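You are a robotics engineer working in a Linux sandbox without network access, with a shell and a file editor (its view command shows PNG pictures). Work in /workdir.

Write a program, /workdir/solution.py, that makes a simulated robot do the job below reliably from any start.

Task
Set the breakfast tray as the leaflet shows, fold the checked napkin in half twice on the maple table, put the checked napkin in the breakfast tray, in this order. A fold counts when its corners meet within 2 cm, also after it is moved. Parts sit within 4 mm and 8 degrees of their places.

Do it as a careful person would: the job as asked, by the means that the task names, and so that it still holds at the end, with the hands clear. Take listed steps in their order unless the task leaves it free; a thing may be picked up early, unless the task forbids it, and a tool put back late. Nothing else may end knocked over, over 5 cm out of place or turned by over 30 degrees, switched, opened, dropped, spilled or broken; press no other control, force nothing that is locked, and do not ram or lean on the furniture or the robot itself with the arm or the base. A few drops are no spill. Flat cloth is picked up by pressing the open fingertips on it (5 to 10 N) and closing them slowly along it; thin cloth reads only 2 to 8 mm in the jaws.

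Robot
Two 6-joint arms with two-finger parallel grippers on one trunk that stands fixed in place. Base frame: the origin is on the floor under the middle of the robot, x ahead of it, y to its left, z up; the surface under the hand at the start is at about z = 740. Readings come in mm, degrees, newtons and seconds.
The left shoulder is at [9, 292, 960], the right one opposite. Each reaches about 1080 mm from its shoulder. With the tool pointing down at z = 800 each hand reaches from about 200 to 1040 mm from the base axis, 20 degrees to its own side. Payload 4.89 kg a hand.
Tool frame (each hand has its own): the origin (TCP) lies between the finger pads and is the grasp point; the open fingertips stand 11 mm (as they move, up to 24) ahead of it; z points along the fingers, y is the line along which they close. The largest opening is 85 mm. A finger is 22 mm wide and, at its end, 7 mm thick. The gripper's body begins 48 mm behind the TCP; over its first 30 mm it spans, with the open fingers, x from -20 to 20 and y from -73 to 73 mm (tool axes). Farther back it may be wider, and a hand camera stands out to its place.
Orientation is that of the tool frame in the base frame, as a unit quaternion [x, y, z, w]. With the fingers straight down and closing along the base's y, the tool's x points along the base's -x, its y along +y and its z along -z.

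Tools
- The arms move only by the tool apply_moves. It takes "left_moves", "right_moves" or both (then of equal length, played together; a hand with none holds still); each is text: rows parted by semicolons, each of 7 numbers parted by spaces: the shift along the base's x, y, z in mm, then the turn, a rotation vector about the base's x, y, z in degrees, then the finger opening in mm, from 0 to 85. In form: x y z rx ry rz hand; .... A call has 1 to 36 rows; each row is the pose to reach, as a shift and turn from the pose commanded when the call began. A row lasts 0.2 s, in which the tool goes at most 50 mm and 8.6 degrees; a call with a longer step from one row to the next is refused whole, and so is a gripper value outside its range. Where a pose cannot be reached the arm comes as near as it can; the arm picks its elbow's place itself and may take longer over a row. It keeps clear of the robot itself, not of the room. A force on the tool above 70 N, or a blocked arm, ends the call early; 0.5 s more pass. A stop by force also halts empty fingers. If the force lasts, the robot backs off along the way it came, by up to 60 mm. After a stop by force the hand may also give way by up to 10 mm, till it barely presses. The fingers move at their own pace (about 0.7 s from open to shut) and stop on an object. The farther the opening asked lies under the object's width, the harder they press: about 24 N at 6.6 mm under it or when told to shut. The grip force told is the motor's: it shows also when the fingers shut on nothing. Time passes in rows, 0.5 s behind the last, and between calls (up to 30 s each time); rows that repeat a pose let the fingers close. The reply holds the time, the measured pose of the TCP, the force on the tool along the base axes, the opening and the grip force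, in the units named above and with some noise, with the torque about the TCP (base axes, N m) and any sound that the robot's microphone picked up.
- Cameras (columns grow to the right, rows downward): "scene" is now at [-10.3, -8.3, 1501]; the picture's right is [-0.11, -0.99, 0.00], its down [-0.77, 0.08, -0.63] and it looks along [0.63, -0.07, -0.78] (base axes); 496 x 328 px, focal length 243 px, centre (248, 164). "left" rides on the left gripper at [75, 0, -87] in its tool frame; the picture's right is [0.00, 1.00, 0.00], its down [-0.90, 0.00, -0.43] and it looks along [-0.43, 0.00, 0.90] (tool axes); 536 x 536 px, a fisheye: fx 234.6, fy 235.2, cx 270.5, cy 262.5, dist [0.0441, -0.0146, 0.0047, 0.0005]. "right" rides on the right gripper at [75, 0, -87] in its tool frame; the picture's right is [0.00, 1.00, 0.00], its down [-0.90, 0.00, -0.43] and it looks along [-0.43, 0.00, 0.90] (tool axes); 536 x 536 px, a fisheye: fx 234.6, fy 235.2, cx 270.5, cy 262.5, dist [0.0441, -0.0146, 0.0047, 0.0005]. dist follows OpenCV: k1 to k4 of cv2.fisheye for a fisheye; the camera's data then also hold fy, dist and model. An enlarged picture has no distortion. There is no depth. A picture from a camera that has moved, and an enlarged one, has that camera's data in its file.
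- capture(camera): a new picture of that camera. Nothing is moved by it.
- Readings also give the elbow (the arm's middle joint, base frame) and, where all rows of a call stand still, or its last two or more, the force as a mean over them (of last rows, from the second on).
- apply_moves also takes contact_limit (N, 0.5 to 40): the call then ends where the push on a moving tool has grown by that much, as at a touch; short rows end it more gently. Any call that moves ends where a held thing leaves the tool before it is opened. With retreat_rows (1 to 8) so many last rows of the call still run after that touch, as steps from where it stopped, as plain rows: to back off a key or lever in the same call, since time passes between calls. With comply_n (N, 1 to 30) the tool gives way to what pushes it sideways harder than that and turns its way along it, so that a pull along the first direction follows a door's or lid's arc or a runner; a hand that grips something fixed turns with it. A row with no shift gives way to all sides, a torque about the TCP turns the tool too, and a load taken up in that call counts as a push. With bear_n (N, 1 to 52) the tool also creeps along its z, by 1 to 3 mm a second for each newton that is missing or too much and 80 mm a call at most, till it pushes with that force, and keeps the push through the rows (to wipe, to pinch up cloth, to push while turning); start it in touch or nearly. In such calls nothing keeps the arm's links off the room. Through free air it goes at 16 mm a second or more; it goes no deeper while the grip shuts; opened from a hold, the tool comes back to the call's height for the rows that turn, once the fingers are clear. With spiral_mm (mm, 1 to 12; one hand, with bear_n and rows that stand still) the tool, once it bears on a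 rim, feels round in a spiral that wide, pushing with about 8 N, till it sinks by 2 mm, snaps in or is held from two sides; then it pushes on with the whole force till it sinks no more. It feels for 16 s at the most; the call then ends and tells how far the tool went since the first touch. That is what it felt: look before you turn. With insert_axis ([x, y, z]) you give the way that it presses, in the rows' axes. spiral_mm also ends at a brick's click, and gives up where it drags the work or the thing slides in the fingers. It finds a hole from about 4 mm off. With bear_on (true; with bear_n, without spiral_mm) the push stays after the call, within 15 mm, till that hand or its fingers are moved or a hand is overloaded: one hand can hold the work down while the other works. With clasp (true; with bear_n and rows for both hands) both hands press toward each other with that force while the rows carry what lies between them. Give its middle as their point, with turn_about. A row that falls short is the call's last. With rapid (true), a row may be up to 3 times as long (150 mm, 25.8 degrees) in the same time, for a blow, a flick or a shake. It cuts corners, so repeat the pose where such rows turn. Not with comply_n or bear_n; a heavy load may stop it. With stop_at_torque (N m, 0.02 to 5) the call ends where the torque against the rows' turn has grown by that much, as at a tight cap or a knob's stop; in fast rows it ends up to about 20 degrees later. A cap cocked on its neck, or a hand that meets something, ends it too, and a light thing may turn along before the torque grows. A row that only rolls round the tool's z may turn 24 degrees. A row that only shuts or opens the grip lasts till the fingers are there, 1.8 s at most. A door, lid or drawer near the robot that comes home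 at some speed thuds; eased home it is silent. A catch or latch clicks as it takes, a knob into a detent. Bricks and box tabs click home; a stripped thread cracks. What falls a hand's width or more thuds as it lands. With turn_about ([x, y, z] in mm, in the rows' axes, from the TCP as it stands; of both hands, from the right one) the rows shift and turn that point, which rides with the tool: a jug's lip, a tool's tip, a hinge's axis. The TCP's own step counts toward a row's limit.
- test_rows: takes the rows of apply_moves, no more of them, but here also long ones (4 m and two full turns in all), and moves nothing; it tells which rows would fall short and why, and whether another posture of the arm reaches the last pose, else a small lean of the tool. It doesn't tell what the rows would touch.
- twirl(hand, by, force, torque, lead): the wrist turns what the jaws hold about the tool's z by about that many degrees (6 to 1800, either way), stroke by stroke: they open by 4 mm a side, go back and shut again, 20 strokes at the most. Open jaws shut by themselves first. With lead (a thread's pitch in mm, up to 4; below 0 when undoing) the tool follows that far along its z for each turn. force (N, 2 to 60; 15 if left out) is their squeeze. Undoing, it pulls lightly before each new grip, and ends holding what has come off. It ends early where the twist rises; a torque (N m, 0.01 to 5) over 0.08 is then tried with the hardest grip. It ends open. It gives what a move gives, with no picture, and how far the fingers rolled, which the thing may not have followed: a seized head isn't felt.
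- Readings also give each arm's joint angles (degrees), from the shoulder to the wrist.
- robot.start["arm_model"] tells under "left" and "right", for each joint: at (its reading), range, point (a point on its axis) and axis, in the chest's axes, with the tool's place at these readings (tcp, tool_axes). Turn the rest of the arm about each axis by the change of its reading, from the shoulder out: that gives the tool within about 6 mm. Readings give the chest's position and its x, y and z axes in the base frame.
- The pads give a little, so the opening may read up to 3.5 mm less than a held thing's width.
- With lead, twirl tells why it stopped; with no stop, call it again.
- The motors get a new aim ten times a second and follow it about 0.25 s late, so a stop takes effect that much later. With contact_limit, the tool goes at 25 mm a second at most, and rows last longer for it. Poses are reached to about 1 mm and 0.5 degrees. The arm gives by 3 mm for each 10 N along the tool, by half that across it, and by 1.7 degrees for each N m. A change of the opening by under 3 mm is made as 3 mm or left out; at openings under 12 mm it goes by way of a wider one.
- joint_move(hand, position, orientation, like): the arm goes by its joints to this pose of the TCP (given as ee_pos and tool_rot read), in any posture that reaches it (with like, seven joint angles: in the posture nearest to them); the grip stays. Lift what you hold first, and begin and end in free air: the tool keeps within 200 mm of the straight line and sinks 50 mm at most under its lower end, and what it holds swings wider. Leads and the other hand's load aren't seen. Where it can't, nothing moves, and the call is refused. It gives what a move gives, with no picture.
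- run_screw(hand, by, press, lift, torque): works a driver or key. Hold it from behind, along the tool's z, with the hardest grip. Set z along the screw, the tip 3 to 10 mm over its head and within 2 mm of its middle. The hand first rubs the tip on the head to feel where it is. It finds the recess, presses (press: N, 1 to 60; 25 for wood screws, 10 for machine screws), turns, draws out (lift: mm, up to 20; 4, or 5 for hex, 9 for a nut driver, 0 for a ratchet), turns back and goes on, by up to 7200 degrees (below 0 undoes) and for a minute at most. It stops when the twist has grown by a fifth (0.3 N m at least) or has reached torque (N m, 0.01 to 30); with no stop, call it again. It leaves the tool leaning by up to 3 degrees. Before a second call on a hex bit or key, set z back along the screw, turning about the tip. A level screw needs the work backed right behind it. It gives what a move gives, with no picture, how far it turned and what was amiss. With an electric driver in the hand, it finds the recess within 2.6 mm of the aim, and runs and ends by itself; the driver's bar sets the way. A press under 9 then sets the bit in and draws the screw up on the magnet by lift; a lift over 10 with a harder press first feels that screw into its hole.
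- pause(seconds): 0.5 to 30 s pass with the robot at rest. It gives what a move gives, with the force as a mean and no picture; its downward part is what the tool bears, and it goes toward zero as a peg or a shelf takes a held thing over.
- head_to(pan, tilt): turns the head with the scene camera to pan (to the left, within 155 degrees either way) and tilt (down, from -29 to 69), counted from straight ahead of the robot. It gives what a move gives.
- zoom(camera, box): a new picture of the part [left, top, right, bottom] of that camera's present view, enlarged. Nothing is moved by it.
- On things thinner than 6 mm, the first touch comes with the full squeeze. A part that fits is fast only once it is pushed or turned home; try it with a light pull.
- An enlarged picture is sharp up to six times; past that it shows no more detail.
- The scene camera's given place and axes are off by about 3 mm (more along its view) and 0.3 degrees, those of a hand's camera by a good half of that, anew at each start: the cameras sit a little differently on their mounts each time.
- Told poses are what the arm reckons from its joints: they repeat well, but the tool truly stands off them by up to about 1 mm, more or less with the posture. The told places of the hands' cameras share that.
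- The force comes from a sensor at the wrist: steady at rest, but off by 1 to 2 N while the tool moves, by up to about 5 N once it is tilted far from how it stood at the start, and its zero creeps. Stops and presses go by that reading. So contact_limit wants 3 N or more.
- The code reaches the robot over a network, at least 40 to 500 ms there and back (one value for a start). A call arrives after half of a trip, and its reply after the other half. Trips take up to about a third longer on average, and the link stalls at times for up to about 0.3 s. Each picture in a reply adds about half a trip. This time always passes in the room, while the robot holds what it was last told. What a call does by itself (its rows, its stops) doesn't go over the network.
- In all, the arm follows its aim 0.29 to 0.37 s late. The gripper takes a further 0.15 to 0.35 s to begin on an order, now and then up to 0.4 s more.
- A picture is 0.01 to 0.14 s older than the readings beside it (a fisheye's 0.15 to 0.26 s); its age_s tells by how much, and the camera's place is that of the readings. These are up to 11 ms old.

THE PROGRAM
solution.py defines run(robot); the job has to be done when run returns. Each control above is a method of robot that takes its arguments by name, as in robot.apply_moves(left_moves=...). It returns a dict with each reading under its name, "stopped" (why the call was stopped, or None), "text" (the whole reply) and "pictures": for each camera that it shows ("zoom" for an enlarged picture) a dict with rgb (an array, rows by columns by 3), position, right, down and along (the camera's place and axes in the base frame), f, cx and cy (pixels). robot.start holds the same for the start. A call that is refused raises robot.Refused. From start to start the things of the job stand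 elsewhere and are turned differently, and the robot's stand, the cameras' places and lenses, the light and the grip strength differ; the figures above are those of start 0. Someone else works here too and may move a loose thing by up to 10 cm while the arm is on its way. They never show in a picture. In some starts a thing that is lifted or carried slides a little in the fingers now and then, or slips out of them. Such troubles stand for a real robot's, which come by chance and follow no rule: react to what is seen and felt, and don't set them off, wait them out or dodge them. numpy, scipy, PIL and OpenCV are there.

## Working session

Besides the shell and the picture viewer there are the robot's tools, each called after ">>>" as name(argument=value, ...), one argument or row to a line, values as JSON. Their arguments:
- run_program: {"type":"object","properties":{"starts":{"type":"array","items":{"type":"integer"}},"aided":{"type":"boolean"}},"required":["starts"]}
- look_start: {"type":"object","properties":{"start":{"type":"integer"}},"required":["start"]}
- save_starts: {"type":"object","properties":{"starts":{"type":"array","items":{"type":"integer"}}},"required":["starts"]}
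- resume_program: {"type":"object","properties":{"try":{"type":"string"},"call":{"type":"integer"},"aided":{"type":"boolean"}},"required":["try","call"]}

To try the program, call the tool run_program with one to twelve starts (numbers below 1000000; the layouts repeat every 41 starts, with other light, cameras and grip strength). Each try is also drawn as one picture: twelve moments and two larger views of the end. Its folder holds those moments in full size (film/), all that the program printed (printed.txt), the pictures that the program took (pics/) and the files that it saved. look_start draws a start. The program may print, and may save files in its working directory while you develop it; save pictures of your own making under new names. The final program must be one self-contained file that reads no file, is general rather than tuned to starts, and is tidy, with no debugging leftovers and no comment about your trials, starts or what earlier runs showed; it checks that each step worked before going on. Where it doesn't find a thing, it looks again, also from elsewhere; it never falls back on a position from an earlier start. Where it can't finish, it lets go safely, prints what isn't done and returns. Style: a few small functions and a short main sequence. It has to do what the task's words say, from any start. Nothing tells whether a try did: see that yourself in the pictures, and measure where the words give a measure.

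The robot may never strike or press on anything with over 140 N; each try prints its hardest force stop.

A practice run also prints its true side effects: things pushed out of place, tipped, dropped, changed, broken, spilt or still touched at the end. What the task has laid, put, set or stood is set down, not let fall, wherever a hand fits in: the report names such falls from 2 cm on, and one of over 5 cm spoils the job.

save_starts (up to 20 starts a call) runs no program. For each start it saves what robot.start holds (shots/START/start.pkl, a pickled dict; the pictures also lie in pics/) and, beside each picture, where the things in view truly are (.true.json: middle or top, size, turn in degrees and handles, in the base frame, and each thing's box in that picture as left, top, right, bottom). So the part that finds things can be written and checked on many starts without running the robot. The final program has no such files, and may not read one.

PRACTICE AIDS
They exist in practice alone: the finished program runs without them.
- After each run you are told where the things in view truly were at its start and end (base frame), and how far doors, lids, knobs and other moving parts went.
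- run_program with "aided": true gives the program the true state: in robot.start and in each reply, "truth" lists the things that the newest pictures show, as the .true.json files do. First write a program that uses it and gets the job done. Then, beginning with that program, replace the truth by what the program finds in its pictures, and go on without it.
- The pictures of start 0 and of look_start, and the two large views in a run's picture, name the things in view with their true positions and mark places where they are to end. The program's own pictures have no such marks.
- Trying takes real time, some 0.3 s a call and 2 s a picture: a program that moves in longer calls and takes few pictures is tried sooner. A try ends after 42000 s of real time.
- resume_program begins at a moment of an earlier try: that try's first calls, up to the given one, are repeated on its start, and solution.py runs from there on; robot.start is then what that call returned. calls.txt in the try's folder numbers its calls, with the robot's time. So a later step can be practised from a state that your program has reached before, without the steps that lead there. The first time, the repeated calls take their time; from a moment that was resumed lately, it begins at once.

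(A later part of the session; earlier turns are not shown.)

```bash
cd /workdir; ls; wc -l src/*.py; cat src/a_base.py
```

```text
__pycache__
dev
pics
runs
shots
solution.py
src
start0
view
  258 src/a_base.py
  219 src/b_tray.py
  216 src/c_see.py
  357 src/d_act.py
  154 src/e_napkin.py
 1204 total
"""Set the breakfast tray, fold the checked napkin twice and lay it in the tray."""
from dataclasses import dataclass

import cv2
import numpy as np
from scipy import ndimage
from scipy.spatial.transform import Rotation

HANDS = ('left', 'right')
SIGN = {'left': 1, 'right': -1}
KEEP = np.nan
TABLE = 740.0           # height of the table top
TOUCH = TABLE + 24.5    # height of the TCP when nearly shut fingertips rest on the table
ARM_BASE = {'left': np.array([60.0, 420.0]), 'right': np.array([60.0, -420.0])}
PARK = {'left': (400, 480), 'right': (400, -600)}
HIGH = 1065.0           # height of a parked hand


class Trouble(Exception):
    """A step cannot be finished."""


# ---------------------------------------------------------------- plane geometry

def unit(v):
    return np.asarray(v, float) / np.linalg.norm(v)


def perp(v):
    return np.array([-v[1], v[0]])


def heading(degrees):
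    return np.array([np.cos(np.radians(degrees)), np.sin(np.radians(degrees))])


def bearing(v):
    return float(np.degrees(np.arctan2(v[1], v[0])))


def wrap(value, period):
    return (value + period / 2) % period - period / 2


def dist(a, b):
    return float(np.linalg.norm(np.subtract(a, b)))


# ---------------------------------------------------------------- arms and cameras

def pose(xy=(KEEP, KEEP), z=KEEP, yaw=KEEP, tilt=KEEP, lean=KEEP, grip=KEEP):
    """A hand's way point; what is left out stays as it is.

    The fingers point down and close across the heading `yaw`. `tilt` swings them toward that
    heading, `lean` swings them to its left. The camera sits on the side opposite the heading.
    """
    return np.array([xy[0], xy[1], z, yaw, tilt, lean, grip], float)


def attitude(p):
    return Rotation.from_euler('ZXY', [p[3], p[5], 180 - p[4]], degrees=True)


def aim(point, back, yaw, tilt, grip=KEEP):
    """The way point from which the fingers point at a place, `back` mm away."""
    way = pose(point[:2], point[2], yaw, tilt, 0, grip)
    way[:3] -= attitude(way).apply([0, 0, back])
    return way


def easy_yaw(hand, xy, yaw):
    """Of the two headings that close the fingers along the same line, the one that suits the arm."""
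    outward = bearing(xy - ARM_BASE[hand])
    return outward + wrap(yaw - outward, 180)


def project(picture, points):
    d = np.asarray(points, float) - picture['position']
    x, y, z = d @ picture['right'], d @ picture['down'], d @ picture['along']
    if picture.get('model') == 'fisheye':
        radius = np.hypot(x, y) + 1e-9
        angle = np.arctan2(radius, z)
        scale = angle * np.polyval([*picture['dist'][::-1], 1], angle ** 2) / radius
    else:
        scale = 1 / np.maximum(z, 1e-3)
    return np.stack([picture['cx'] + picture['f'] * x * scale,
                     picture['cy'] + picture.get('fy', picture['f']) * y * scale], -1)


class Rig:
    """The robot, driven by absolute way points."""

    def __init__(self, robot):
        self.robot, self.reply = robot, robot.start
        self.yaw = {hand: 0.0 for hand in HANDS}
        self.grip = {hand: min(85.0, self.width(hand)) for hand in HANDS}
        self.cameras = dict(robot.start['pictures'])
        self.mounted = {hand: (self.position(hand), self.rotation(hand)) for hand in HANDS}
        self.offset = {hand: np.zeros(3) for hand in HANDS}

    def position(self, hand):
        return np.array(self.reply[hand + '_ee_pos'], float)

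    def rotation(self, hand):
        return Rotation.from_quat(self.reply[hand + '_tool_rot'])

    def width(self, hand):
        return self.reply[hand + '_gripper_width']

    def pose(self, hand):
        upright = self.rotation(hand) * Rotation.from_euler('Y', -180, degrees=True)
        yaw, lean, tilt = upright.as_euler('ZXY', degrees=True)
        yaw = self.yaw[hand] + wrap(yaw - self.yaw[hand], 360)
        return np.array([*self.position(hand), yaw, -tilt, lean, self.grip[hand]])

    def move(self, step=40, left=None, right=None, **options):
        """Take one hand or both through way points; tells why the move stopped early, if it did."""
        ways = {hand: np.atleast_2d(way) for hand, way in zip(HANDS, (left, right)) if way is not None}
        rapid = options.get('rapid')
        paths = {hand: [self.pose(hand)] for hand in ways}
        for k in range(max(map(len, ways.values()))):
            legs = {hand: np.nan_to_num((way[k] if k < len(way) else pose()) - paths[hand][-1])
                    for hand, way in ways.items()}
            count = max(max(np.linalg.norm(leg[:3]) / step, np.abs(leg[3:6]).sum() / (20 if rapid else 8))
                        for leg in legs.values())
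            count = max(1, int(np.ceil(count)))
            for hand, leg in legs.items():
                start = paths[hand][-1]
                paths[hand] += [start + leg * (i + 1) / count for i in range(count)]
                if rapid:
                    paths[hand].append(start + leg)
        for first in range(1, len(next(iter(paths.values()))), 36):
            stopped = self.send({hand: path[first:first + 36] for hand, path in paths.items()}, options)
            if stopped:
                return stopped
        return None

    def travel(self, **ways):
        """A quick move through free air."""
        return self.move(step=100, rapid=True, **ways)

    def insist(self, step=40, **ways):
        """A move that goes on to its last way point when it is cut short, as by a slip."""
        if self.move(step, **ways):
            self.move(step, **{hand: np.atleast_2d(way)[-1] for hand, way in ways.items()})

    def rows(self, paths):
        rows = {}
        for hand, path in paths.items():
            origin, back, turn, table = self.position(hand), self.rotation(hand).inv(), np.zeros(3), []
            for way in path:
                short = (attitude(way) * back).as_rotvec(degrees=True)
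                turn = min(short, short * (1 - 360 / max(np.linalg.norm(short), 1)), key=lambda v: dist(v, turn))
                table.append((*(way[:3] - origin), *turn, np.clip(np.nan_to_num(way[6], nan=self.grip[hand]), 0, 85)))
            rows[hand + '_moves'] = '; '.join(' '.join(f'{v:.2f}' for v in row) for row in table)
        return rows

    def reaches(self, **paths):
        return 'fall short' not in self.robot.test_rows(**self.rows(paths))['text']

    def send(self, paths, options):
        self.reply = self.robot.apply_moves(**self.rows(paths), **options)
        for hand, path in paths.items():
            self.yaw[hand], self.grip[hand] = path[-1][3], path[-1][6]
        return self.reply['stopped']

    def capture(self, camera):
        self.cameras[camera] = self.robot.capture(camera=camera)['pictures'][camera]
        if camera in HANDS:
            self.mounted[camera] = self.position(camera), self.rotation(camera)
        return self.cameras[camera]

    def camera(self, name):
        """A camera's data at its present place."""
        data = dict(self.cameras[name])
        if name in HANDS:
            origin, rotation = self.mounted[name]
            turn = self.rotation(name) * rotation.inv()
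            data.update({axis: turn.apply(np.array(data[axis])) for axis in ('right', 'down', 'along')})
            data['position'] = self.position(name) + turn.apply(data['position'] - origin)
        return data

    def zoom(self, camera, xy, half, z=TABLE):
        """An enlarged picture of a level square."""
        data = self.camera(camera)
        seen = project(data, [(xy[0] + a, xy[1] + b, z) for a in (-half, half) for b in (-half, half)])
        size = np.array(data['rgb'].shape[1::-1])
        low = np.clip(seen.min(0), 0, size - 24)
        high = np.clip(seen.max(0), low + 24, size)
        picture = dict(self.robot.zoom(camera=camera, box=[int(v) for v in (*low, *high)])['pictures']['zoom'])
        if camera in HANDS:
            picture['position'] = picture['position'] + self.rotation(camera).apply(self.offset[camera])
        return picture

    def tiles(self, camera, xy, half, z=TABLE):
        """The same in four quarters, for more detail."""
        steps = (-half / 2, half / 2)
        return [self.zoom(camera, (xy[0] + a, xy[1] + b), half / 2 + 12, z) for a in steps for b in steps]


# ---------------------------------------------------------------- top views

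def blur(image, sigma):
    return cv2.GaussianBlur(np.asarray(image, np.float32), (0, 0), sigma)


def morph(mask, operation, radius):
    disc = cv2.getStructuringElement(cv2.MORPH_ELLIPSE, (2 * int(radius) + 1,) * 2)
    return cv2.morphologyEx(mask.astype(np.uint8), operation, disc) > 0


def away(mask):
    return cv2.distanceTransform((~mask).astype(np.uint8), cv2.DIST_L2, 5)


def largest(mask, weight=None):
    labels, count = ndimage.label(mask)
    if not count:
        return mask
    return labels == 1 + np.argmax(ndimage.sum(mask if weight is None else weight, labels, range(1, count + 1)))


class Top:
    """Pictures laid on a level plane; rows run along x, columns along y.

    `light`, `red` and `yellow` are logarithms of the brightness and of two colour ratios, less
    their values on the bare table, so they depend neither on exposure nor on colour cast.
    """

    def __init__(self, pictures, centre, half, z=TABLE + 2, scale=1.0):
        self.z, self.scale, self.origin = z, scale, np.asarray(centre[:2], float) - half
        self.eye = np.asarray(pictures[0]['position'])
        steps = np.arange(int(2 * half / scale)) * scale
        grid = np.broadcast_arrays(self.origin[0] + steps[:, None], self.origin[1] + steps[None, :], float(z))
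        total = weight = 0
        for picture in pictures:
            u, v = np.moveaxis(project(picture, np.stack(grid, -1)) - 0.5, -1, 0).astype(np.float32)
            rows, columns = picture['rgb'].shape[:2]
            share = np.clip(np.minimum(np.minimum(u, columns - 1 - u), np.minimum(v, rows - 1 - v)), 0, 40)
            total = total + share[..., None] * cv2.remap(np.ascontiguousarray(picture['rgb']), u, v, cv2.INTER_LINEAR)
            weight = weight + share
        self.seen = weight > 0
        self.rgb = total / np.maximum(weight, 1e-6)[..., None]
        level = np.clip(blur(self.rgb, 1) / 255, 0.02, 0.985)
        r, g, b = np.moveaxis(np.log(level) - 0.18 * np.log(1 - level ** 4), -1, 0)
        rough = blur(np.abs(blur(g - b, 2) - blur(g - b, 8)), 6)
        plain = self.seen & (rough < 0.035) & (g - b > 0.15)
        plain = plain if plain.any() else np.ones_like(plain)
        bare = plain & (r > np.percentile(r[plain], 80) - 0.25)
        self.light, self.red, self.yellow = (c - np.median(c[bare]) for c in (r, r - g, g - b))

    def world(self, cells):
        return self.origin + np.asarray(cells, float) * self.scale

    def at(self, image, xy):
        cells = (np.asarray(xy) - self.origin) / self.scale
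        flat = cells.reshape(-1, 2).T
        return ndimage.map_coordinates(np.asarray(image, np.float32), flat, order=1).reshape(cells.shape[:-1])
```

```bash
cd /workdir; cat src/b_tray.py
```

```text
# ---------------------------------------------------------------- seeing the table, the trays and the parts

FLOOR = TABLE + 4.5     # floor of either tray
BLOCK = TABLE + 17      # top of the block with the holes
HOLES = ((-88.3, 21), (-22.5, 21), (37.9, 16), (93.4, 16))    # place along the row, radius
ROW = 120.9             # distance of the row from the tray's middle
EGG_RADII = (21.1, 24.7, 31.3)      # across, to the blunt end, to the point
EGG_SEAT = 25.0         # height of an egg's foot above that of its cup


@dataclass
class Tray:
    centre: np.ndarray
    yaw: float
    size: tuple = (250, 330)

    def at(self, along, across):
        return self.centre + along * heading(self.yaw) + across * heading(self.yaw + 90)

    @property
    def middle(self):
        """The middle of the free floor beside the block."""
        return self.at(0, -39)

    def hole(self, k):
        return self.at(HOLES[k][0], ROW)

    def depth(self, xy):
        """How far a place lies inside the outline; below 0 outside."""
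        offset = np.asarray(xy) - self.centre
        return np.minimum(self.size[0] / 2 - np.abs(offset @ heading(self.yaw)),
                          self.size[1] / 2 - np.abs(offset @ heading(self.yaw + 90)))


@dataclass
class Bench:
    front: np.ndarray   # middle of the table's front edge
    tray: Tray
    side: Tray

    @property
    def lane(self):
        """The place on the front edge behind which the napkin is folded."""
        return np.array([self.front[0], max(self.front[1] + 45, -60)])

    def free(self, xy, closing):
        """Whether both fingertips of a pinch come down on the table or on a tray's floor, clear of the rest."""
        tips = xy + np.outer((-24, 24), closing)
        depths = [tray.depth(tips) for tray in (self.tray, self.side)]
        return (tips[:, 0].min() > self.front[0] + 5 and all(d.max() < -16 or d.min() > 26 for d in depths)
                and min(dist(xy, self.tray.hole(k)) for k in range(4)) > 100)


@dataclass
class Kind:
    """A round part. It is gripped `waist` above its foot, `ahead` in front of the TCP."""
    name: str
    profile: tuple      # heights and radii of what shows
    width: float
    waist: float
    ahead: float
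    clear: float        # least score of a sighting

    @property
    def height(self):
        return self.profile[-1][0]


CUP = Kind('egg cup', ((0, 19.5), (21, 19.5), (22, 22), (43.5, 24.5)), 49, 43, 0, 0.4)
EGG = Kind('egg', ((18, 20), (24, 21), (34, 20), (42, 17.3), (49, 12.8), (54, 6.3), (55.5, 1)), 41, 24.2, 15, 0.14)
SALT = Kind('salt shaker', ((0, 14.5), (56.5, 14.5)), 30, 44, 0, 0.06)
PEPPER = Kind('pepper shaker', SALT.profile, 30, 44, 0, 0.06)


def cells(top, radius):
    steps = np.arange(-int(radius / top.scale), int(radius / top.scale) + 1) * top.scale
    return np.dstack(np.meshgrid(steps, steps, indexing='ij'))


def contrast(image, depth, band):
    """How much higher an image is just inside a shape than just outside; `depth` is 0 on its outline."""
    weight = depth * np.exp(-(depth / band) ** 2 / 2)
    weight /= np.where(weight > 0, weight[weight > 0].sum(), -weight[weight < 0].sum())
    return cv2.filter2D(np.asarray(image, np.float32), -1, weight.astype(np.float32))


def peaks(top, score, centre, radius, least):
    """The places near a centre where a score has a high point above `least`, the highest first."""
    high = np.argwhere((score == ndimage.maximum_filter(score, int(25 / top.scale))) & (score > least) & top.seen)
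    found = []
    for cell in sorted(high, key=lambda cell: -score[tuple(cell)]):
        if dist(top.world(cell), centre[:2]) < radius:
            patch = cv2.getRectSubPix(np.asarray(score, np.float32), (5, 5), tuple(map(float, cell[::-1])))
            patch = cv2.resize(patch, (25, 25), interpolation=cv2.INTER_CUBIC)
            found.append(top.world(cell + (np.array(np.unravel_index(patch.argmax(), patch.shape)) - 12) / 5))
    return found


def see_rectangle(top, image, size, least):
    """The tray of a size inside whose outline an image is higher than outside."""
    grid = cells(top, np.hypot(*size) / 2 + 30)

    def fit(yaw):
        score = contrast(image * top.seen, Tray(0, yaw, size).depth(grid) + 6, 8)
        return score.max(), yaw, np.unravel_index(score.argmax(), score.shape)

    rough = max(map(fit, range(0, 180, 4)))[1]
    score, yaw, cell = max(map(fit, np.arange(rough - 3, rough + 3.1, 0.5)))
    SC.append(round(float(score), 2))
    return Tray(top.world(cell), yaw, size) if score > least else None


def hole_score(top, k, band):
    return contrast(-top.light, HOLES[k][1] - np.linalg.norm(cells(top, 35), axis=-1), band)


def see_tray(top, known=None):
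    """The breakfast tray: darker and redder than the table. Its holes tell which way round it is."""
    brown = np.clip(np.minimum(top.red * 14, -top.light * 3), 0, 1) * (top.yellow > -0.15)
    tray = see_rectangle(top, brown, (250, 330), 0.25)
    if tray is None or known:
        return tray and Tray(tray.centre, known.yaw + wrap(tray.yaw - known.yaw, 180))
    scores, shifts = [hole_score(top, k, 3) for k in range(4)], cells(top, 21).reshape(-1, 2)

    def fit(yaw):
        score = np.min([top.at(scores[k], Tray(tray.centre + shifts, yaw).hole(k)) for k in range(4)], 0)
        return score.max(), yaw, score.argmax()

    _, yaw, k = max(fit(tray.yaw + half + turn) for half in (0, -180) for turn in range(-3, 4))
    SC.append(round(float(_), 2))
    return Tray(tray.centre + shifts[k], yaw)


def see_side_tray(top):
    grey = (top.yellow < -0.25) & (np.abs(top.red + 0.25) < 0.15) & (top.light < -0.2)
    return see_rectangle(top, grey, (280, 330), 0.35)


def see_front(top):
    """The middle of the table's front edge."""
    wood = (top.seen & (np.abs(top.red) < 0.2) & (np.abs(top.yellow) < 0.2) & (top.light > -0.8))
    wood = largest(morph(wood, cv2.MORPH_OPEN, 15 / top.scale))
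    columns = wood.sum(0) * top.scale > 150
    front = np.median(wood.argmax(0)[columns])
    rows = wood[int(front + 200 / top.scale):int(front + 750 / top.scale)]
    return top.world((front - 0.5, np.median(rows.argmax(1)))) + (0, 640)


def silhouette(top, profile, foot):
    heights = np.linspace(profile[0][0], profile[-1][0], 20)
    sizes = (top.eye[2] - top.z) / (top.eye[2] - foot[2] - heights)
    grid = cells(top, 75)
    return np.max([radius * size - np.linalg.norm(grid - (foot[:2] - top.eye[:2]) * (size - 1), axis=-1)
                   for radius, size in zip(np.interp(heights, *np.transpose(profile)), sizes)], 0)


def dot_rings(top):
    """Responds to the six holes in a shaker's cap."""
    level = np.log(blur(top.rgb[..., 1], 0.4 / top.scale) + 8)
    disc = cv2.getStructuringElement(cv2.MORPH_ELLIPSE, (2 * int(2.5 / top.scale) + 1,) * 2)
    dots = blur(cv2.morphologyEx(level, cv2.MORPH_BLACKHAT, disc), 0.5 / top.scale)

    def ring(first):
        shifts = (5.5 / top.scale * heading(a) for a in range(first, first + 360, 60))
        return [cv2.warpAffine(dots, np.array([[1, 0, b], [0, 1, a]]), dots.shape[::-1]) for a, b in shifts]

    return np.max([np.min(ring(a), 0) - np.mean(ring(a + 30), 0) for a in range(0, 60, 10)], 0)


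def is_white(picture, xy, foot):
    """Tells the salt from the pepper by the side that faces the camera."""
    facing = bearing(picture['position'][:2] - xy)
    side = [(*(xy + 15 * heading(facing + a)), foot + z) for a in (-25, 0, 25) for z in (18, 25, 32)]
    cap = [(*(xy + 10 * heading(a)), foot + SALT.height) for a in range(0, 360, 45)]
    levels = [ndimage.map_coordinates(picture['rgb'][..., 2], project(picture, p).T[::-1], order=0) for p in (side, cap)]
    return np.median(levels[0]) > 0.7 * np.median(levels[1])


def see_parts(picture, kind, foot, radius, scale=0.5):
    """The feet of the upright parts of a kind within `radius` of `foot`."""
    shaker = kind in (SALT, PEPPER)
    top = Top([picture], foot, radius + 55, foot[2] + (kind.height if shaker else kind.waist), scale)
    if shaker:
        score = dot_rings(top)
    else:
        tint = -top.red - top.yellow if kind is CUP else top.red
        score = contrast(tint, silhouette(top, kind.profile, foot), 3 * scale)
    score = np.where(morph(top.seen, cv2.MORPH_ERODE, 30 / scale), score, 0)
    return [np.array([*xy, foot[2]]) for xy in peaks(top, score, foot, radius, kind.clear)
            if not shaker or is_white(picture, xy, foot[2]) == (kind is SALT)]


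def see_hole(picture, k, xy):
    top = Top([picture], xy, 45, BLOCK, 0.4)
    return next(iter(peaks(top, hole_score(top, k, 0.8), xy, 14, 0.25)), None)


def egg_outline(eye, centre, axis):
    """Points of an egg's outline as a camera sees it, and the outward directions there."""
    view = unit(centre - eye)
    side, turn = unit(np.cross(view, (0, 0, 1))), np.linspace(0, 2 * np.pi, 72, endpoint=False)[:, None]
    normal = np.cos(turn) * side + np.sin(turn) * np.cross(side, view) - view * 23 / dist(centre, eye)
    across, rise = EGG_RADII[0], normal @ axis
    length = np.where(rise > 0, EGG_RADII[2], EGG_RADII[1])
    point = across ** 2 * normal + ((length ** 2 - across ** 2) * rise)[:, None] * axis
    return centre + point / np.sqrt((point * normal).sum(1))[:, None], normal


MIDDLE = np.array([740.0, -150.0])      # about the middle of the table


def survey(rig):
    """Enlarged pictures of the whole table, with the hands out of the way."""
    rig.travel(**{hand: [pose(z=max(HIGH, rig.position(hand)[2])), pose(PARK[hand], HIGH, 0, 0, 0, 85)] for hand in HANDS})
    rig.robot.head_to(pan=-10, tilt=50)
    rig.capture('scene')
    return [rig.zoom('scene', (x, y), 215) for x in (530, 930) for y in (-580, -180, 220)]
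```

```bash
cd /workdir; cat src/c_see.py; cat src/e_napkin.py
```

```text
# ---------------------------------------------------------------- seeing the napkin

SIDE = 293.0    # length of the napkin's side
CHECK = 33.5    # period of its pattern
BORDER = 4.4    # a hem runs this far outside the middle of a stripe
ACROSS = np.linspace(2, 2 + CHECK, 16, endpoint=False)


@dataclass
class Corner:
    """A square corner; the cloth lies between its side `first` and the side left of that."""
    tip: np.ndarray
    first: np.ndarray

    @property
    def second(self):
        return perp(self.first)


@dataclass
class Hem:
    """A straight piece of the napkin's own border, with the cloth on its left."""
    start: np.ndarray
    end: np.ndarray
    quality: float
    first_corner: Corner = None
    last_corner: Corner = None

    @property
    def along(self):
        return unit(self.end - self.start)

    @property
    def length(self):
        return dist(self.start, self.end)


def cloth_mask(top):
    """Where the napkin is. Its colours lie on one curve from white to yellow; wood is redder."""
    lit = top.seen & (top.light > -1.3)
    tint = np.clip(top.yellow, -0.3, 0.7)
    curve = np.array([-0.23, 0.36, -0.055])
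    dots = morph(lit & (top.yellow > 0.26) & (top.red - np.polyval(curve, tint) < 0.07), cv2.MORPH_OPEN, 2 / top.scale)
    dots &= largest(away(dots) * top.scale < 24, dots)
    if dots.sum() * top.scale ** 2 < 400:
        return None
    gap = away(dots) * top.scale
    core = morph(dots, cv2.MORPH_CLOSE, 20 / top.scale) & lit
    curve[1:] += np.polyfit(tint[core], (top.red - np.polyval(curve, tint))[core], 1)
    shade = top.light - blur(top.light * dots, 14 / top.scale) / (blur(dots, 14 / top.scale) + 1e-12)
    features = np.dstack([70 + 900 * (top.red - np.polyval(curve, tint)),
                          120 + 150 * np.minimum(top.yellow, -0.22), 120 + 25 * np.clip(shade, -3, 0.2)])
    labels = np.where((gap > 32) | ~top.seen, cv2.GC_BGD, cv2.GC_PR_BGD).astype(np.uint8)
    labels[core | (lit & (gap < 24) & (features[..., 0] < 88) & (shade > -0.3))] = cv2.GC_PR_FGD
    labels[morph(dots, cv2.MORPH_ERODE, 2 / top.scale) | morph(core, cv2.MORPH_ERODE, 10 / top.scale)] = cv2.GC_FGD
    box = ndimage.find_objects((gap < 48).astype(int))[0]
    part = np.ascontiguousarray(labels[box])
    cv2.setRNGSeed(0)
    cv2.grabCut(np.ascontiguousarray(features[box].clip(0, 255).astype(np.uint8)), part, None,
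                np.zeros((1, 65)), np.zeros((1, 65)), 2, cv2.GC_INIT_WITH_MASK)
    labels[box] = part
    return ndimage.binary_fill_holes(largest(morph(labels & 1, cv2.MORPH_OPEN, 2 / top.scale)))


def straight_runs(outline, tolerance=4.0, least=45):
    count, ring, runs, last = len(outline), np.vstack([outline, outline]), [], 0
    for first in range(count):
        last, grew = max(last, first + 2), False
        while last + 1 < first + count:
            chord = ring[first:last + 2] - ring[first]
            if np.abs(chord @ perp(chord[-1])).max() >= tolerance * np.linalg.norm(chord[-1]):
                break
            last, grew = last + 1, True
        if grew and dist(ring[last], ring[first]) >= least:
            runs.append(ring[first:last + 1])
    return runs


def hem_offset(wave):
    """How far a hem lies from the line at which the phase of the stripes was taken."""
    return wrap(np.angle(wave) * CHECK / (2 * np.pi) - BORDER, CHECK / 2)


class Cloth:
    """The napkin in a top view: its outline, hems and corners."""

    def __init__(self, top, mask):
        self.top, self.mask = top, mask.astype(np.float32)
        self.pattern = np.clip(1 - np.exp(-top.yellow - 0.24), 0, 0.62)
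        self.pattern /= np.percentile(self.pattern[mask], 90)
        self.centre = top.world(np.argwhere(mask).mean(0))
        self.openness = mask.sum() * (top.scale / SIDE) ** 2
        self.outline = self.trace(mask)
        self.hems = self.find_hems()
        self.corners = []
        for corner in filter(None, (c for hem in self.hems for c in (hem.first_corner, hem.last_corner))):
            if all(dist(corner.tip, known.tip) > 12 for known in self.corners):
                self.corners.append(corner)

    def trace(self, mask, spacing=3.0):
        contour = max(cv2.findContours(mask.astype(np.uint8), cv2.RETR_EXTERNAL, cv2.CHAIN_APPROX_NONE)[0], key=len)
        ring = self.top.world(ndimage.gaussian_filter1d(contour[:, 0, ::-1].astype(float), 2, axis=0, mode='wrap'))
        if cv2.contourArea(ring.astype(np.float32), oriented=True) < 0:
            ring = ring[::-1]
        ring = np.vstack([ring, ring[:1]])
        run = np.r_[0, np.cumsum(np.linalg.norm(np.diff(ring, axis=0), axis=1))]
        return np.stack([np.interp(np.arange(0, run[-1], spacing), run, c) for c in ring.T], 1)

    def covers(self, xy):
        return self.top.at(self.mask, xy) > 0.5

    def weave(self, origin, along, lengths, depths=ACROSS):
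        """Complex amplitudes of the stripes that run along a strip and of those that cross it."""
        strip = self.top.at(self.pattern, origin + lengths[:, None, None] * along + depths[None, :, None] * perp(along))
        strip = (strip - strip.mean()) / 0.16
        return (np.mean(strip * np.exp(2j * np.pi * depths / CHECK)[None, :]),
                np.mean(strip * np.exp(2j * np.pi * lengths / CHECK)[:, None]))

    def hem_along(self, run):
        """The hem that a straight run of the outline follows; None where it is a mere fold."""
        middle = run[2:-2].mean(0)
        along = np.linalg.svd(run[2:-2] - middle, full_matrices=False)[2][0]
        along *= np.sign(along @ (run[-1] - run[0]))
        lengths = np.arange((run[0] - middle) @ along, (run[-1] - middle) @ along, 2.0)
        waves = {turn: self.weave(middle, heading(bearing(along) + turn), lengths)[0] for turn in range(-10, 11)}
        turn = max(waves, key=lambda t: abs(waves[t]))
        wave = waves[turn]
        if abs(wave) < 0.55 or abs(hem_offset(wave)) > 4 or abs(np.radians(turn)) * np.ptp(lengths) > 9:
            return None
        along = heading(bearing(along) + turn)
        line = middle + perp(along) * hem_offset(wave) + np.arange(lengths[0] - 25, lengths[-1] + 25)[:, None] * along
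        line = line[largest(self.covers(line + 7 * perp(along)) & ~self.covers(line - 9 * perp(along)))]
        return Hem(line[0], line[-1], abs(wave)) if len(line) > 40 else None

    def corner_at(self, guess, first_side):
        """The napkin's own corner near a place, if the cloth lies flat there, left of `first_side`."""
        sides = [heading(bearing(first_side) + turn) for turn in range(-12, 13, 2)]
        x = max(sides, key=lambda side: np.abs(self.weave(guess, side, ACROSS)).sum())
        y, waves = perp(x), np.array(self.weave(guess, x, ACROSS))
        if np.abs(waves).min() < 0.55 or np.abs(hem_offset(waves)).max() > 5.5:
            return None
        corner = guess + y * hem_offset(waves[0]) + x * hem_offset(waves[1])
        out = np.arange(10, 45, 3.0)[:, None]
        inside, outside = (self.covers(corner + np.vstack([out * x + d * y, out * y + d * x])).mean() for d in (6, -6))
        return Corner(corner, x) if inside > 0.9 and outside < 0.1 else None

    def grain(self, xy):
        """Heading of the threads round a place, to a quarter turn."""
        slope = np.dstack(np.gradient(blur(self.pattern, 2))) @ (1, 1j) * morph(self.mask, cv2.MORPH_ERODE, 5)
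        weight = np.exp(-np.sum((self.top.world(np.dstack(np.indices(slope.shape))) - xy) ** 2, -1) / 800)
        return np.degrees(np.angle(np.sum(weight * np.abs(slope) ** 2 * np.exp(4j * np.angle(slope))))) / 4

    def rough_corners(self):
        """Tips of the outline whose sides roughly follow the threads."""
        ring, found = self.outline, []
        ahead, behind = ((np.roll(ring, shift, 0) - ring) @ (1, 1j) for shift in (-12, 12))
        angle = np.angle(behind / ahead, deg=True) % 360
        for k in np.flatnonzero((angle == ndimage.minimum_filter1d(angle, 15, mode='wrap')) & (angle < 145)):
            inward = np.angle(ahead[k], deg=True) + angle[k] / 2
            turn = wrap(self.grain(ring[k] + 38 * heading(inward)) - inward + 45, 90)
            if abs(turn) < 32:
                found.append(Corner(ring[k], heading(inward - 45 + turn)))
        return found

    def outer_corner(self, guess, first_side):
        """The square corner of the outline near a place, whether hems or folds make it."""
        ring, outward = self.outline, -unit(first_side + perp(first_side))
        near = np.linalg.norm(ring - guess, axis=1) < 70
        if not near.any():
            return None
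        ring = np.roll(ring, -np.argmax(np.where(near, ring @ outward, -np.inf)), 0)
        ahead, behind = ring[4:22], ring[-21:-3]

        def misfit(x):
            offsets = np.r_[ahead @ perp(x) - np.median(ahead @ perp(x)), behind @ x - np.median(behind @ x)]
            return np.abs(offsets).mean()

        x = min((heading(bearing(first_side) + turn) for turn in range(-25, 26)), key=misfit)
        tip = x * np.median(behind @ x) + perp(x) * np.median(ahead @ perp(x))
        return Corner(tip, x) if misfit(x) < 4 else None

    def box(self):
        """The corners of the rectangle that fits the outline best, and how far the outline strays from it."""
        ring, tangents = self.outline, np.roll(self.outline, -3, 0) - np.roll(self.outline, 3, 0)
        tangents = tangents @ (1, 1j)
        yaw = np.degrees(np.angle(np.sum(tangents ** 4))) / 4
        sides = [heading(yaw + 90 * k) for k in range(4)]
        lines = [np.median(ring[np.abs(np.angle(tangents / (side @ (1, 1j)))) < np.pi / 4] @ perp(side)) for side in sides]
        depth = np.min([ring @ perp(side) - line for side, line in zip(sides, lines)], 0)
        return ([Corner(perp(sides[k]) * lines[k] + perp(sides[k - 1]) * lines[k - 1], sides[k]) for k in range(4)],
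                np.abs(depth).max())

    def find_hems(self):
        found, kept = filter(None, map(self.hem_along, straight_runs(self.outline))), []
        for hem in sorted(found, key=lambda h: -h.length * min(h.quality, 0.9)):
            middle = (hem.start + hem.end) / 2
            if not any(k.along @ hem.along > 0.9 and 0 < (middle - k.start) @ k.along < k.length for k in kept):
                hem.first_corner = self.corner_at(hem.start, hem.along)
                hem.last_corner = self.corner_at(hem.end, perp(hem.along))
                kept.append(hem)
        return kept


def see_edge(top, guess):
    """Where along x the table's front edge runs, from the step in brightness and colour."""
    band = np.abs(top.world(np.indices(top.light.shape)[0][:, :1])[:, 0] - guess) < 25
    step = sum(np.abs(np.median(np.gradient(image, axis=0), axis=1)) for image in (top.light, top.red, top.yellow))
    return top.world((np.argmax(blur(step[:, None], 1)[:, 0] * band), 0))[0]


def see_cloth(pictures, centre, half, z=TABLE + 2, scale=1.0):
    top = Top(pictures, centre, half, z, scale)
    mask = cloth_mask(top)
    return Cloth(top, mask) if mask is not None and mask.sum() * scale ** 2 > 1500 else None


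# ---------------------------------------------------------------- the napkin's steps

def find_napkin(rig, xy, half):
    """The whole napkin in one view; it is looked for at a place first, then all over the table."""
    for _ in range(4):
        cloth = look_down(rig, xy, half)
        if cloth and np.abs(cloth.outline - xy).max() < half - 6:
            return cloth
        cloth = cloth or see_cloth(survey(rig), MIDDLE, 700, scale=2.0)
        if cloth:
            xy, half = (cloth.outline.min(0) + cloth.outline.max(0)) / 2, 250
    raise Trouble('the napkin is not to be seen')


def swing(rig, lane, hold, turn, steps):
    """Lift the napkin by a hold and lay it out, folded in half if it hangs true from two of its corners.

    Tells whether it was folded, and how much its border fell short of the length that was expected.
    """
    rig.travel(**together(steps[:-1]))
    if grasp(rig, steps[-1]):
        rig.move(**raised(steps[-1], 130))
    if len(holding(rig)) < 2:
        rig.insist(**raised(steps[-1], 20))
        let_go(rig, HANDS)
        return False, 0
    span = hoist(rig, lane, hold, turn)

    def stance(middle, height, turn=0.0):
        return abreast(middle, span, height, turn)

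    if len(holding(rig)) == 1:
        hand, = holding(rig)
        trail_out(rig, lane, hand, SIGN[hand] * (1 if turn == hold.turn else -1))
    elif hold.corners < 2 or turn != hold.turn or span < hold.taut - 10:
        draw_on(rig, lane, stance, 230)
        lay_down(rig, lane, stance)
    elif fold_over(rig, lane, stance, SIDE, 210):
        unpinch(rig, HANDS)
        return True, 0
    return False, hold.taut - span


class Spreader:
    """Opens the napkin bit by bit till it can be folded, and changes its ways when they lead nowhere."""

    def __init__(self, rig, bench):
        self.rig, self.bench, self.dice = rig, bench, np.random.default_rng(0)
        self.swings = self.misses = 0

    def trail(self, cloth):
        self.swings = self.misses = 0
        options = [(promise + self.dice.uniform(0, 40), *rest) for promise, *rest in tips(cloth, self.bench)]
        lift_by_tip(self.rig, self.bench.lane, options)

    def step(self, cloth):
        """Handle the napkin once; tells whether that folded it."""
        sideways = self.misses >= 2
        least = 120 if sideways else 150 + 600 * max(0.0, 0.42 - cloth.openness)
        options = [hold for hold in holds(cloth, self.bench)
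                   if hold.promise > least and (abs(hold.turn) > 45 or not sideways)]
        if self.swings < 6 and self.bench.tray.depth(cloth.centre) < 0:
            for hold in sorted(options, key=lambda hold: -hold.promise - self.dice.uniform(0, 15))[:8]:
                way_in = approach(self.rig, hold)
                if way_in:
                    folded, short = swing(self.rig, self.bench.lane, hold, *way_in)
                    self.swings += 1
                    self.misses = 0 if sideways else self.misses + (hold.corners == 2) * (1 + (short > 30))
                    return folded
        self.trail(cloth)
        return False


def draw_aside(rig, edge, corners):
    """Slide the once folded napkin along the front edge to where the left hand can take its right end."""
    centre = np.mean([corner.tip for corner in corners], 0)
    shift = np.array([min(0.0, edge + 125 - centre[0]), ASIDE + SIDE / 2 - centre[1]])
    along = max((corner.first for corner in corners), key=lambda way: way[1])
    if shift[1] < 30:
        return corners
    slide(rig, centre + 90 * along, bearing(along) - 90, centre + shift + (0, 90), 0)
    return neat(look_down(rig, centre + shift, 190), SIDE, SIDE / 2, 14)


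def fold_again(rig, lane, corners):
    """Make the second fold. The left hand grips the two open corners by their faces, the right one pinches the crease."""
    corners = draw_aside(rig, lane[0], corners)
    jutting = corners and push_to_edge(rig, 'left', lane[0], corners, -15)
    if not jutting:
        return False
    tip, far, edge = jutting
    rig.travel(right=pose((edge + 200, -200), TOUCH + HANG, 90))
    near = take_corner(rig, 'left', tip, edge)
    if near is None:
        return False
    inward, width = unit(far - tip), dist(far, tip)
    crease, turn = far - SPINE * inward + REACH * perp(inward), bearing(inward) + 90
    margin, reach = (near - tip) @ inward, (near - tip) @ perp(inward)
    ways = {'right': fingers_at(crease, 0, turn + 90, 12)}
    rig.travel(right=[fingers_at(crease + (60, 0), 220, turn + 90, 12), raised(ways, 110, GAPE)['right']])
    if not grasp(rig, ways):
        wipe_off(rig, 'left', -heading(SCOOP))
        return False

    def stance(middle, height, turn=0.0):
        side = heading(turn + 90)
        left = middle + (width / 2 - margin) * side + (reach + 11 - REACH) * heading(turn)
        return {'left': fingers_at(left, height + min(35 - reach, height / 5), turn - 90, 25),
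                'right': fingers_at(middle - (width / 2 - SPINE) * side, height, turn + 90,
                                    12 * abs(np.sin(np.radians(turn))))}

    lane = np.array([edge, lane[1]])
    start, end = (near + crease) / 2 + (50, 20), lane + (80, 0)
    rig.insist(step=30, **together([stance(start + k * (end - start), 130 + k * (HANG - 130), turn * (1 - k))
                                    for k in np.linspace(0, 1, 5)]))
    if not fold_over(rig, lane, stance, width, 225):
        return False
    unpinch(rig, ['right'])
    wipe_off(rig, 'left', -heading(rig.pose('left')[3] + 90))
    return True


def stow(rig, bench, corners):
    """Carry the twice folded napkin to the tray by its open corner; tells whether it was taken up."""
    jutting = push_to_edge(rig, 'right', bench.front[0], corners, 0)
    spot = take_corner(rig, 'right', jutting[0], jutting[2]) if jutting else None
    if spot is None:
        return False
    ahead = heading(-SCOOP)
    rig.insist(step=25, right=[under('right', spot + 25 * ahead, 70, 35, 0),
                               fingers_at(spot + 110 * ahead, 200, 90 - SCOOP), pose(z=TOUCH + HANG)])
    lay_in_tray(rig, bench.tray)
    return True


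def fold_and_stow(rig, bench, spreader, folds=0):
    """Go on from whatever state the napkin is seen in, till it lies in the tray, folded twice."""
    second_lane = np.array([bench.front[0], -ASIDE - SIDE / 4])
    view = bench.lane + (130, 0), 250
    for _ in range(60):
        cloth = find_napkin(rig, *view)
        corners = folds and neat(cloth, SIDE / folds + folds, SIDE / 2, 11)
        if not corners:
            folds, view = int(spreader.step(cloth)), (bench.lane + (130, 0), 250)
        elif folds == 1:
            folds += fold_again(rig, second_lane, corners)
            view = second_lane + (105, 0), 135
        elif min(bench.tray.depth(corner.tip) for corner in corners) < 0:
            view = (bench.tray.middle, 150) if stow(rig, bench, corners) else (second_lane + (70, 0), 150)
        else:
            return
    raise Trouble('the napkin is not folded twice and laid in the tray')
```

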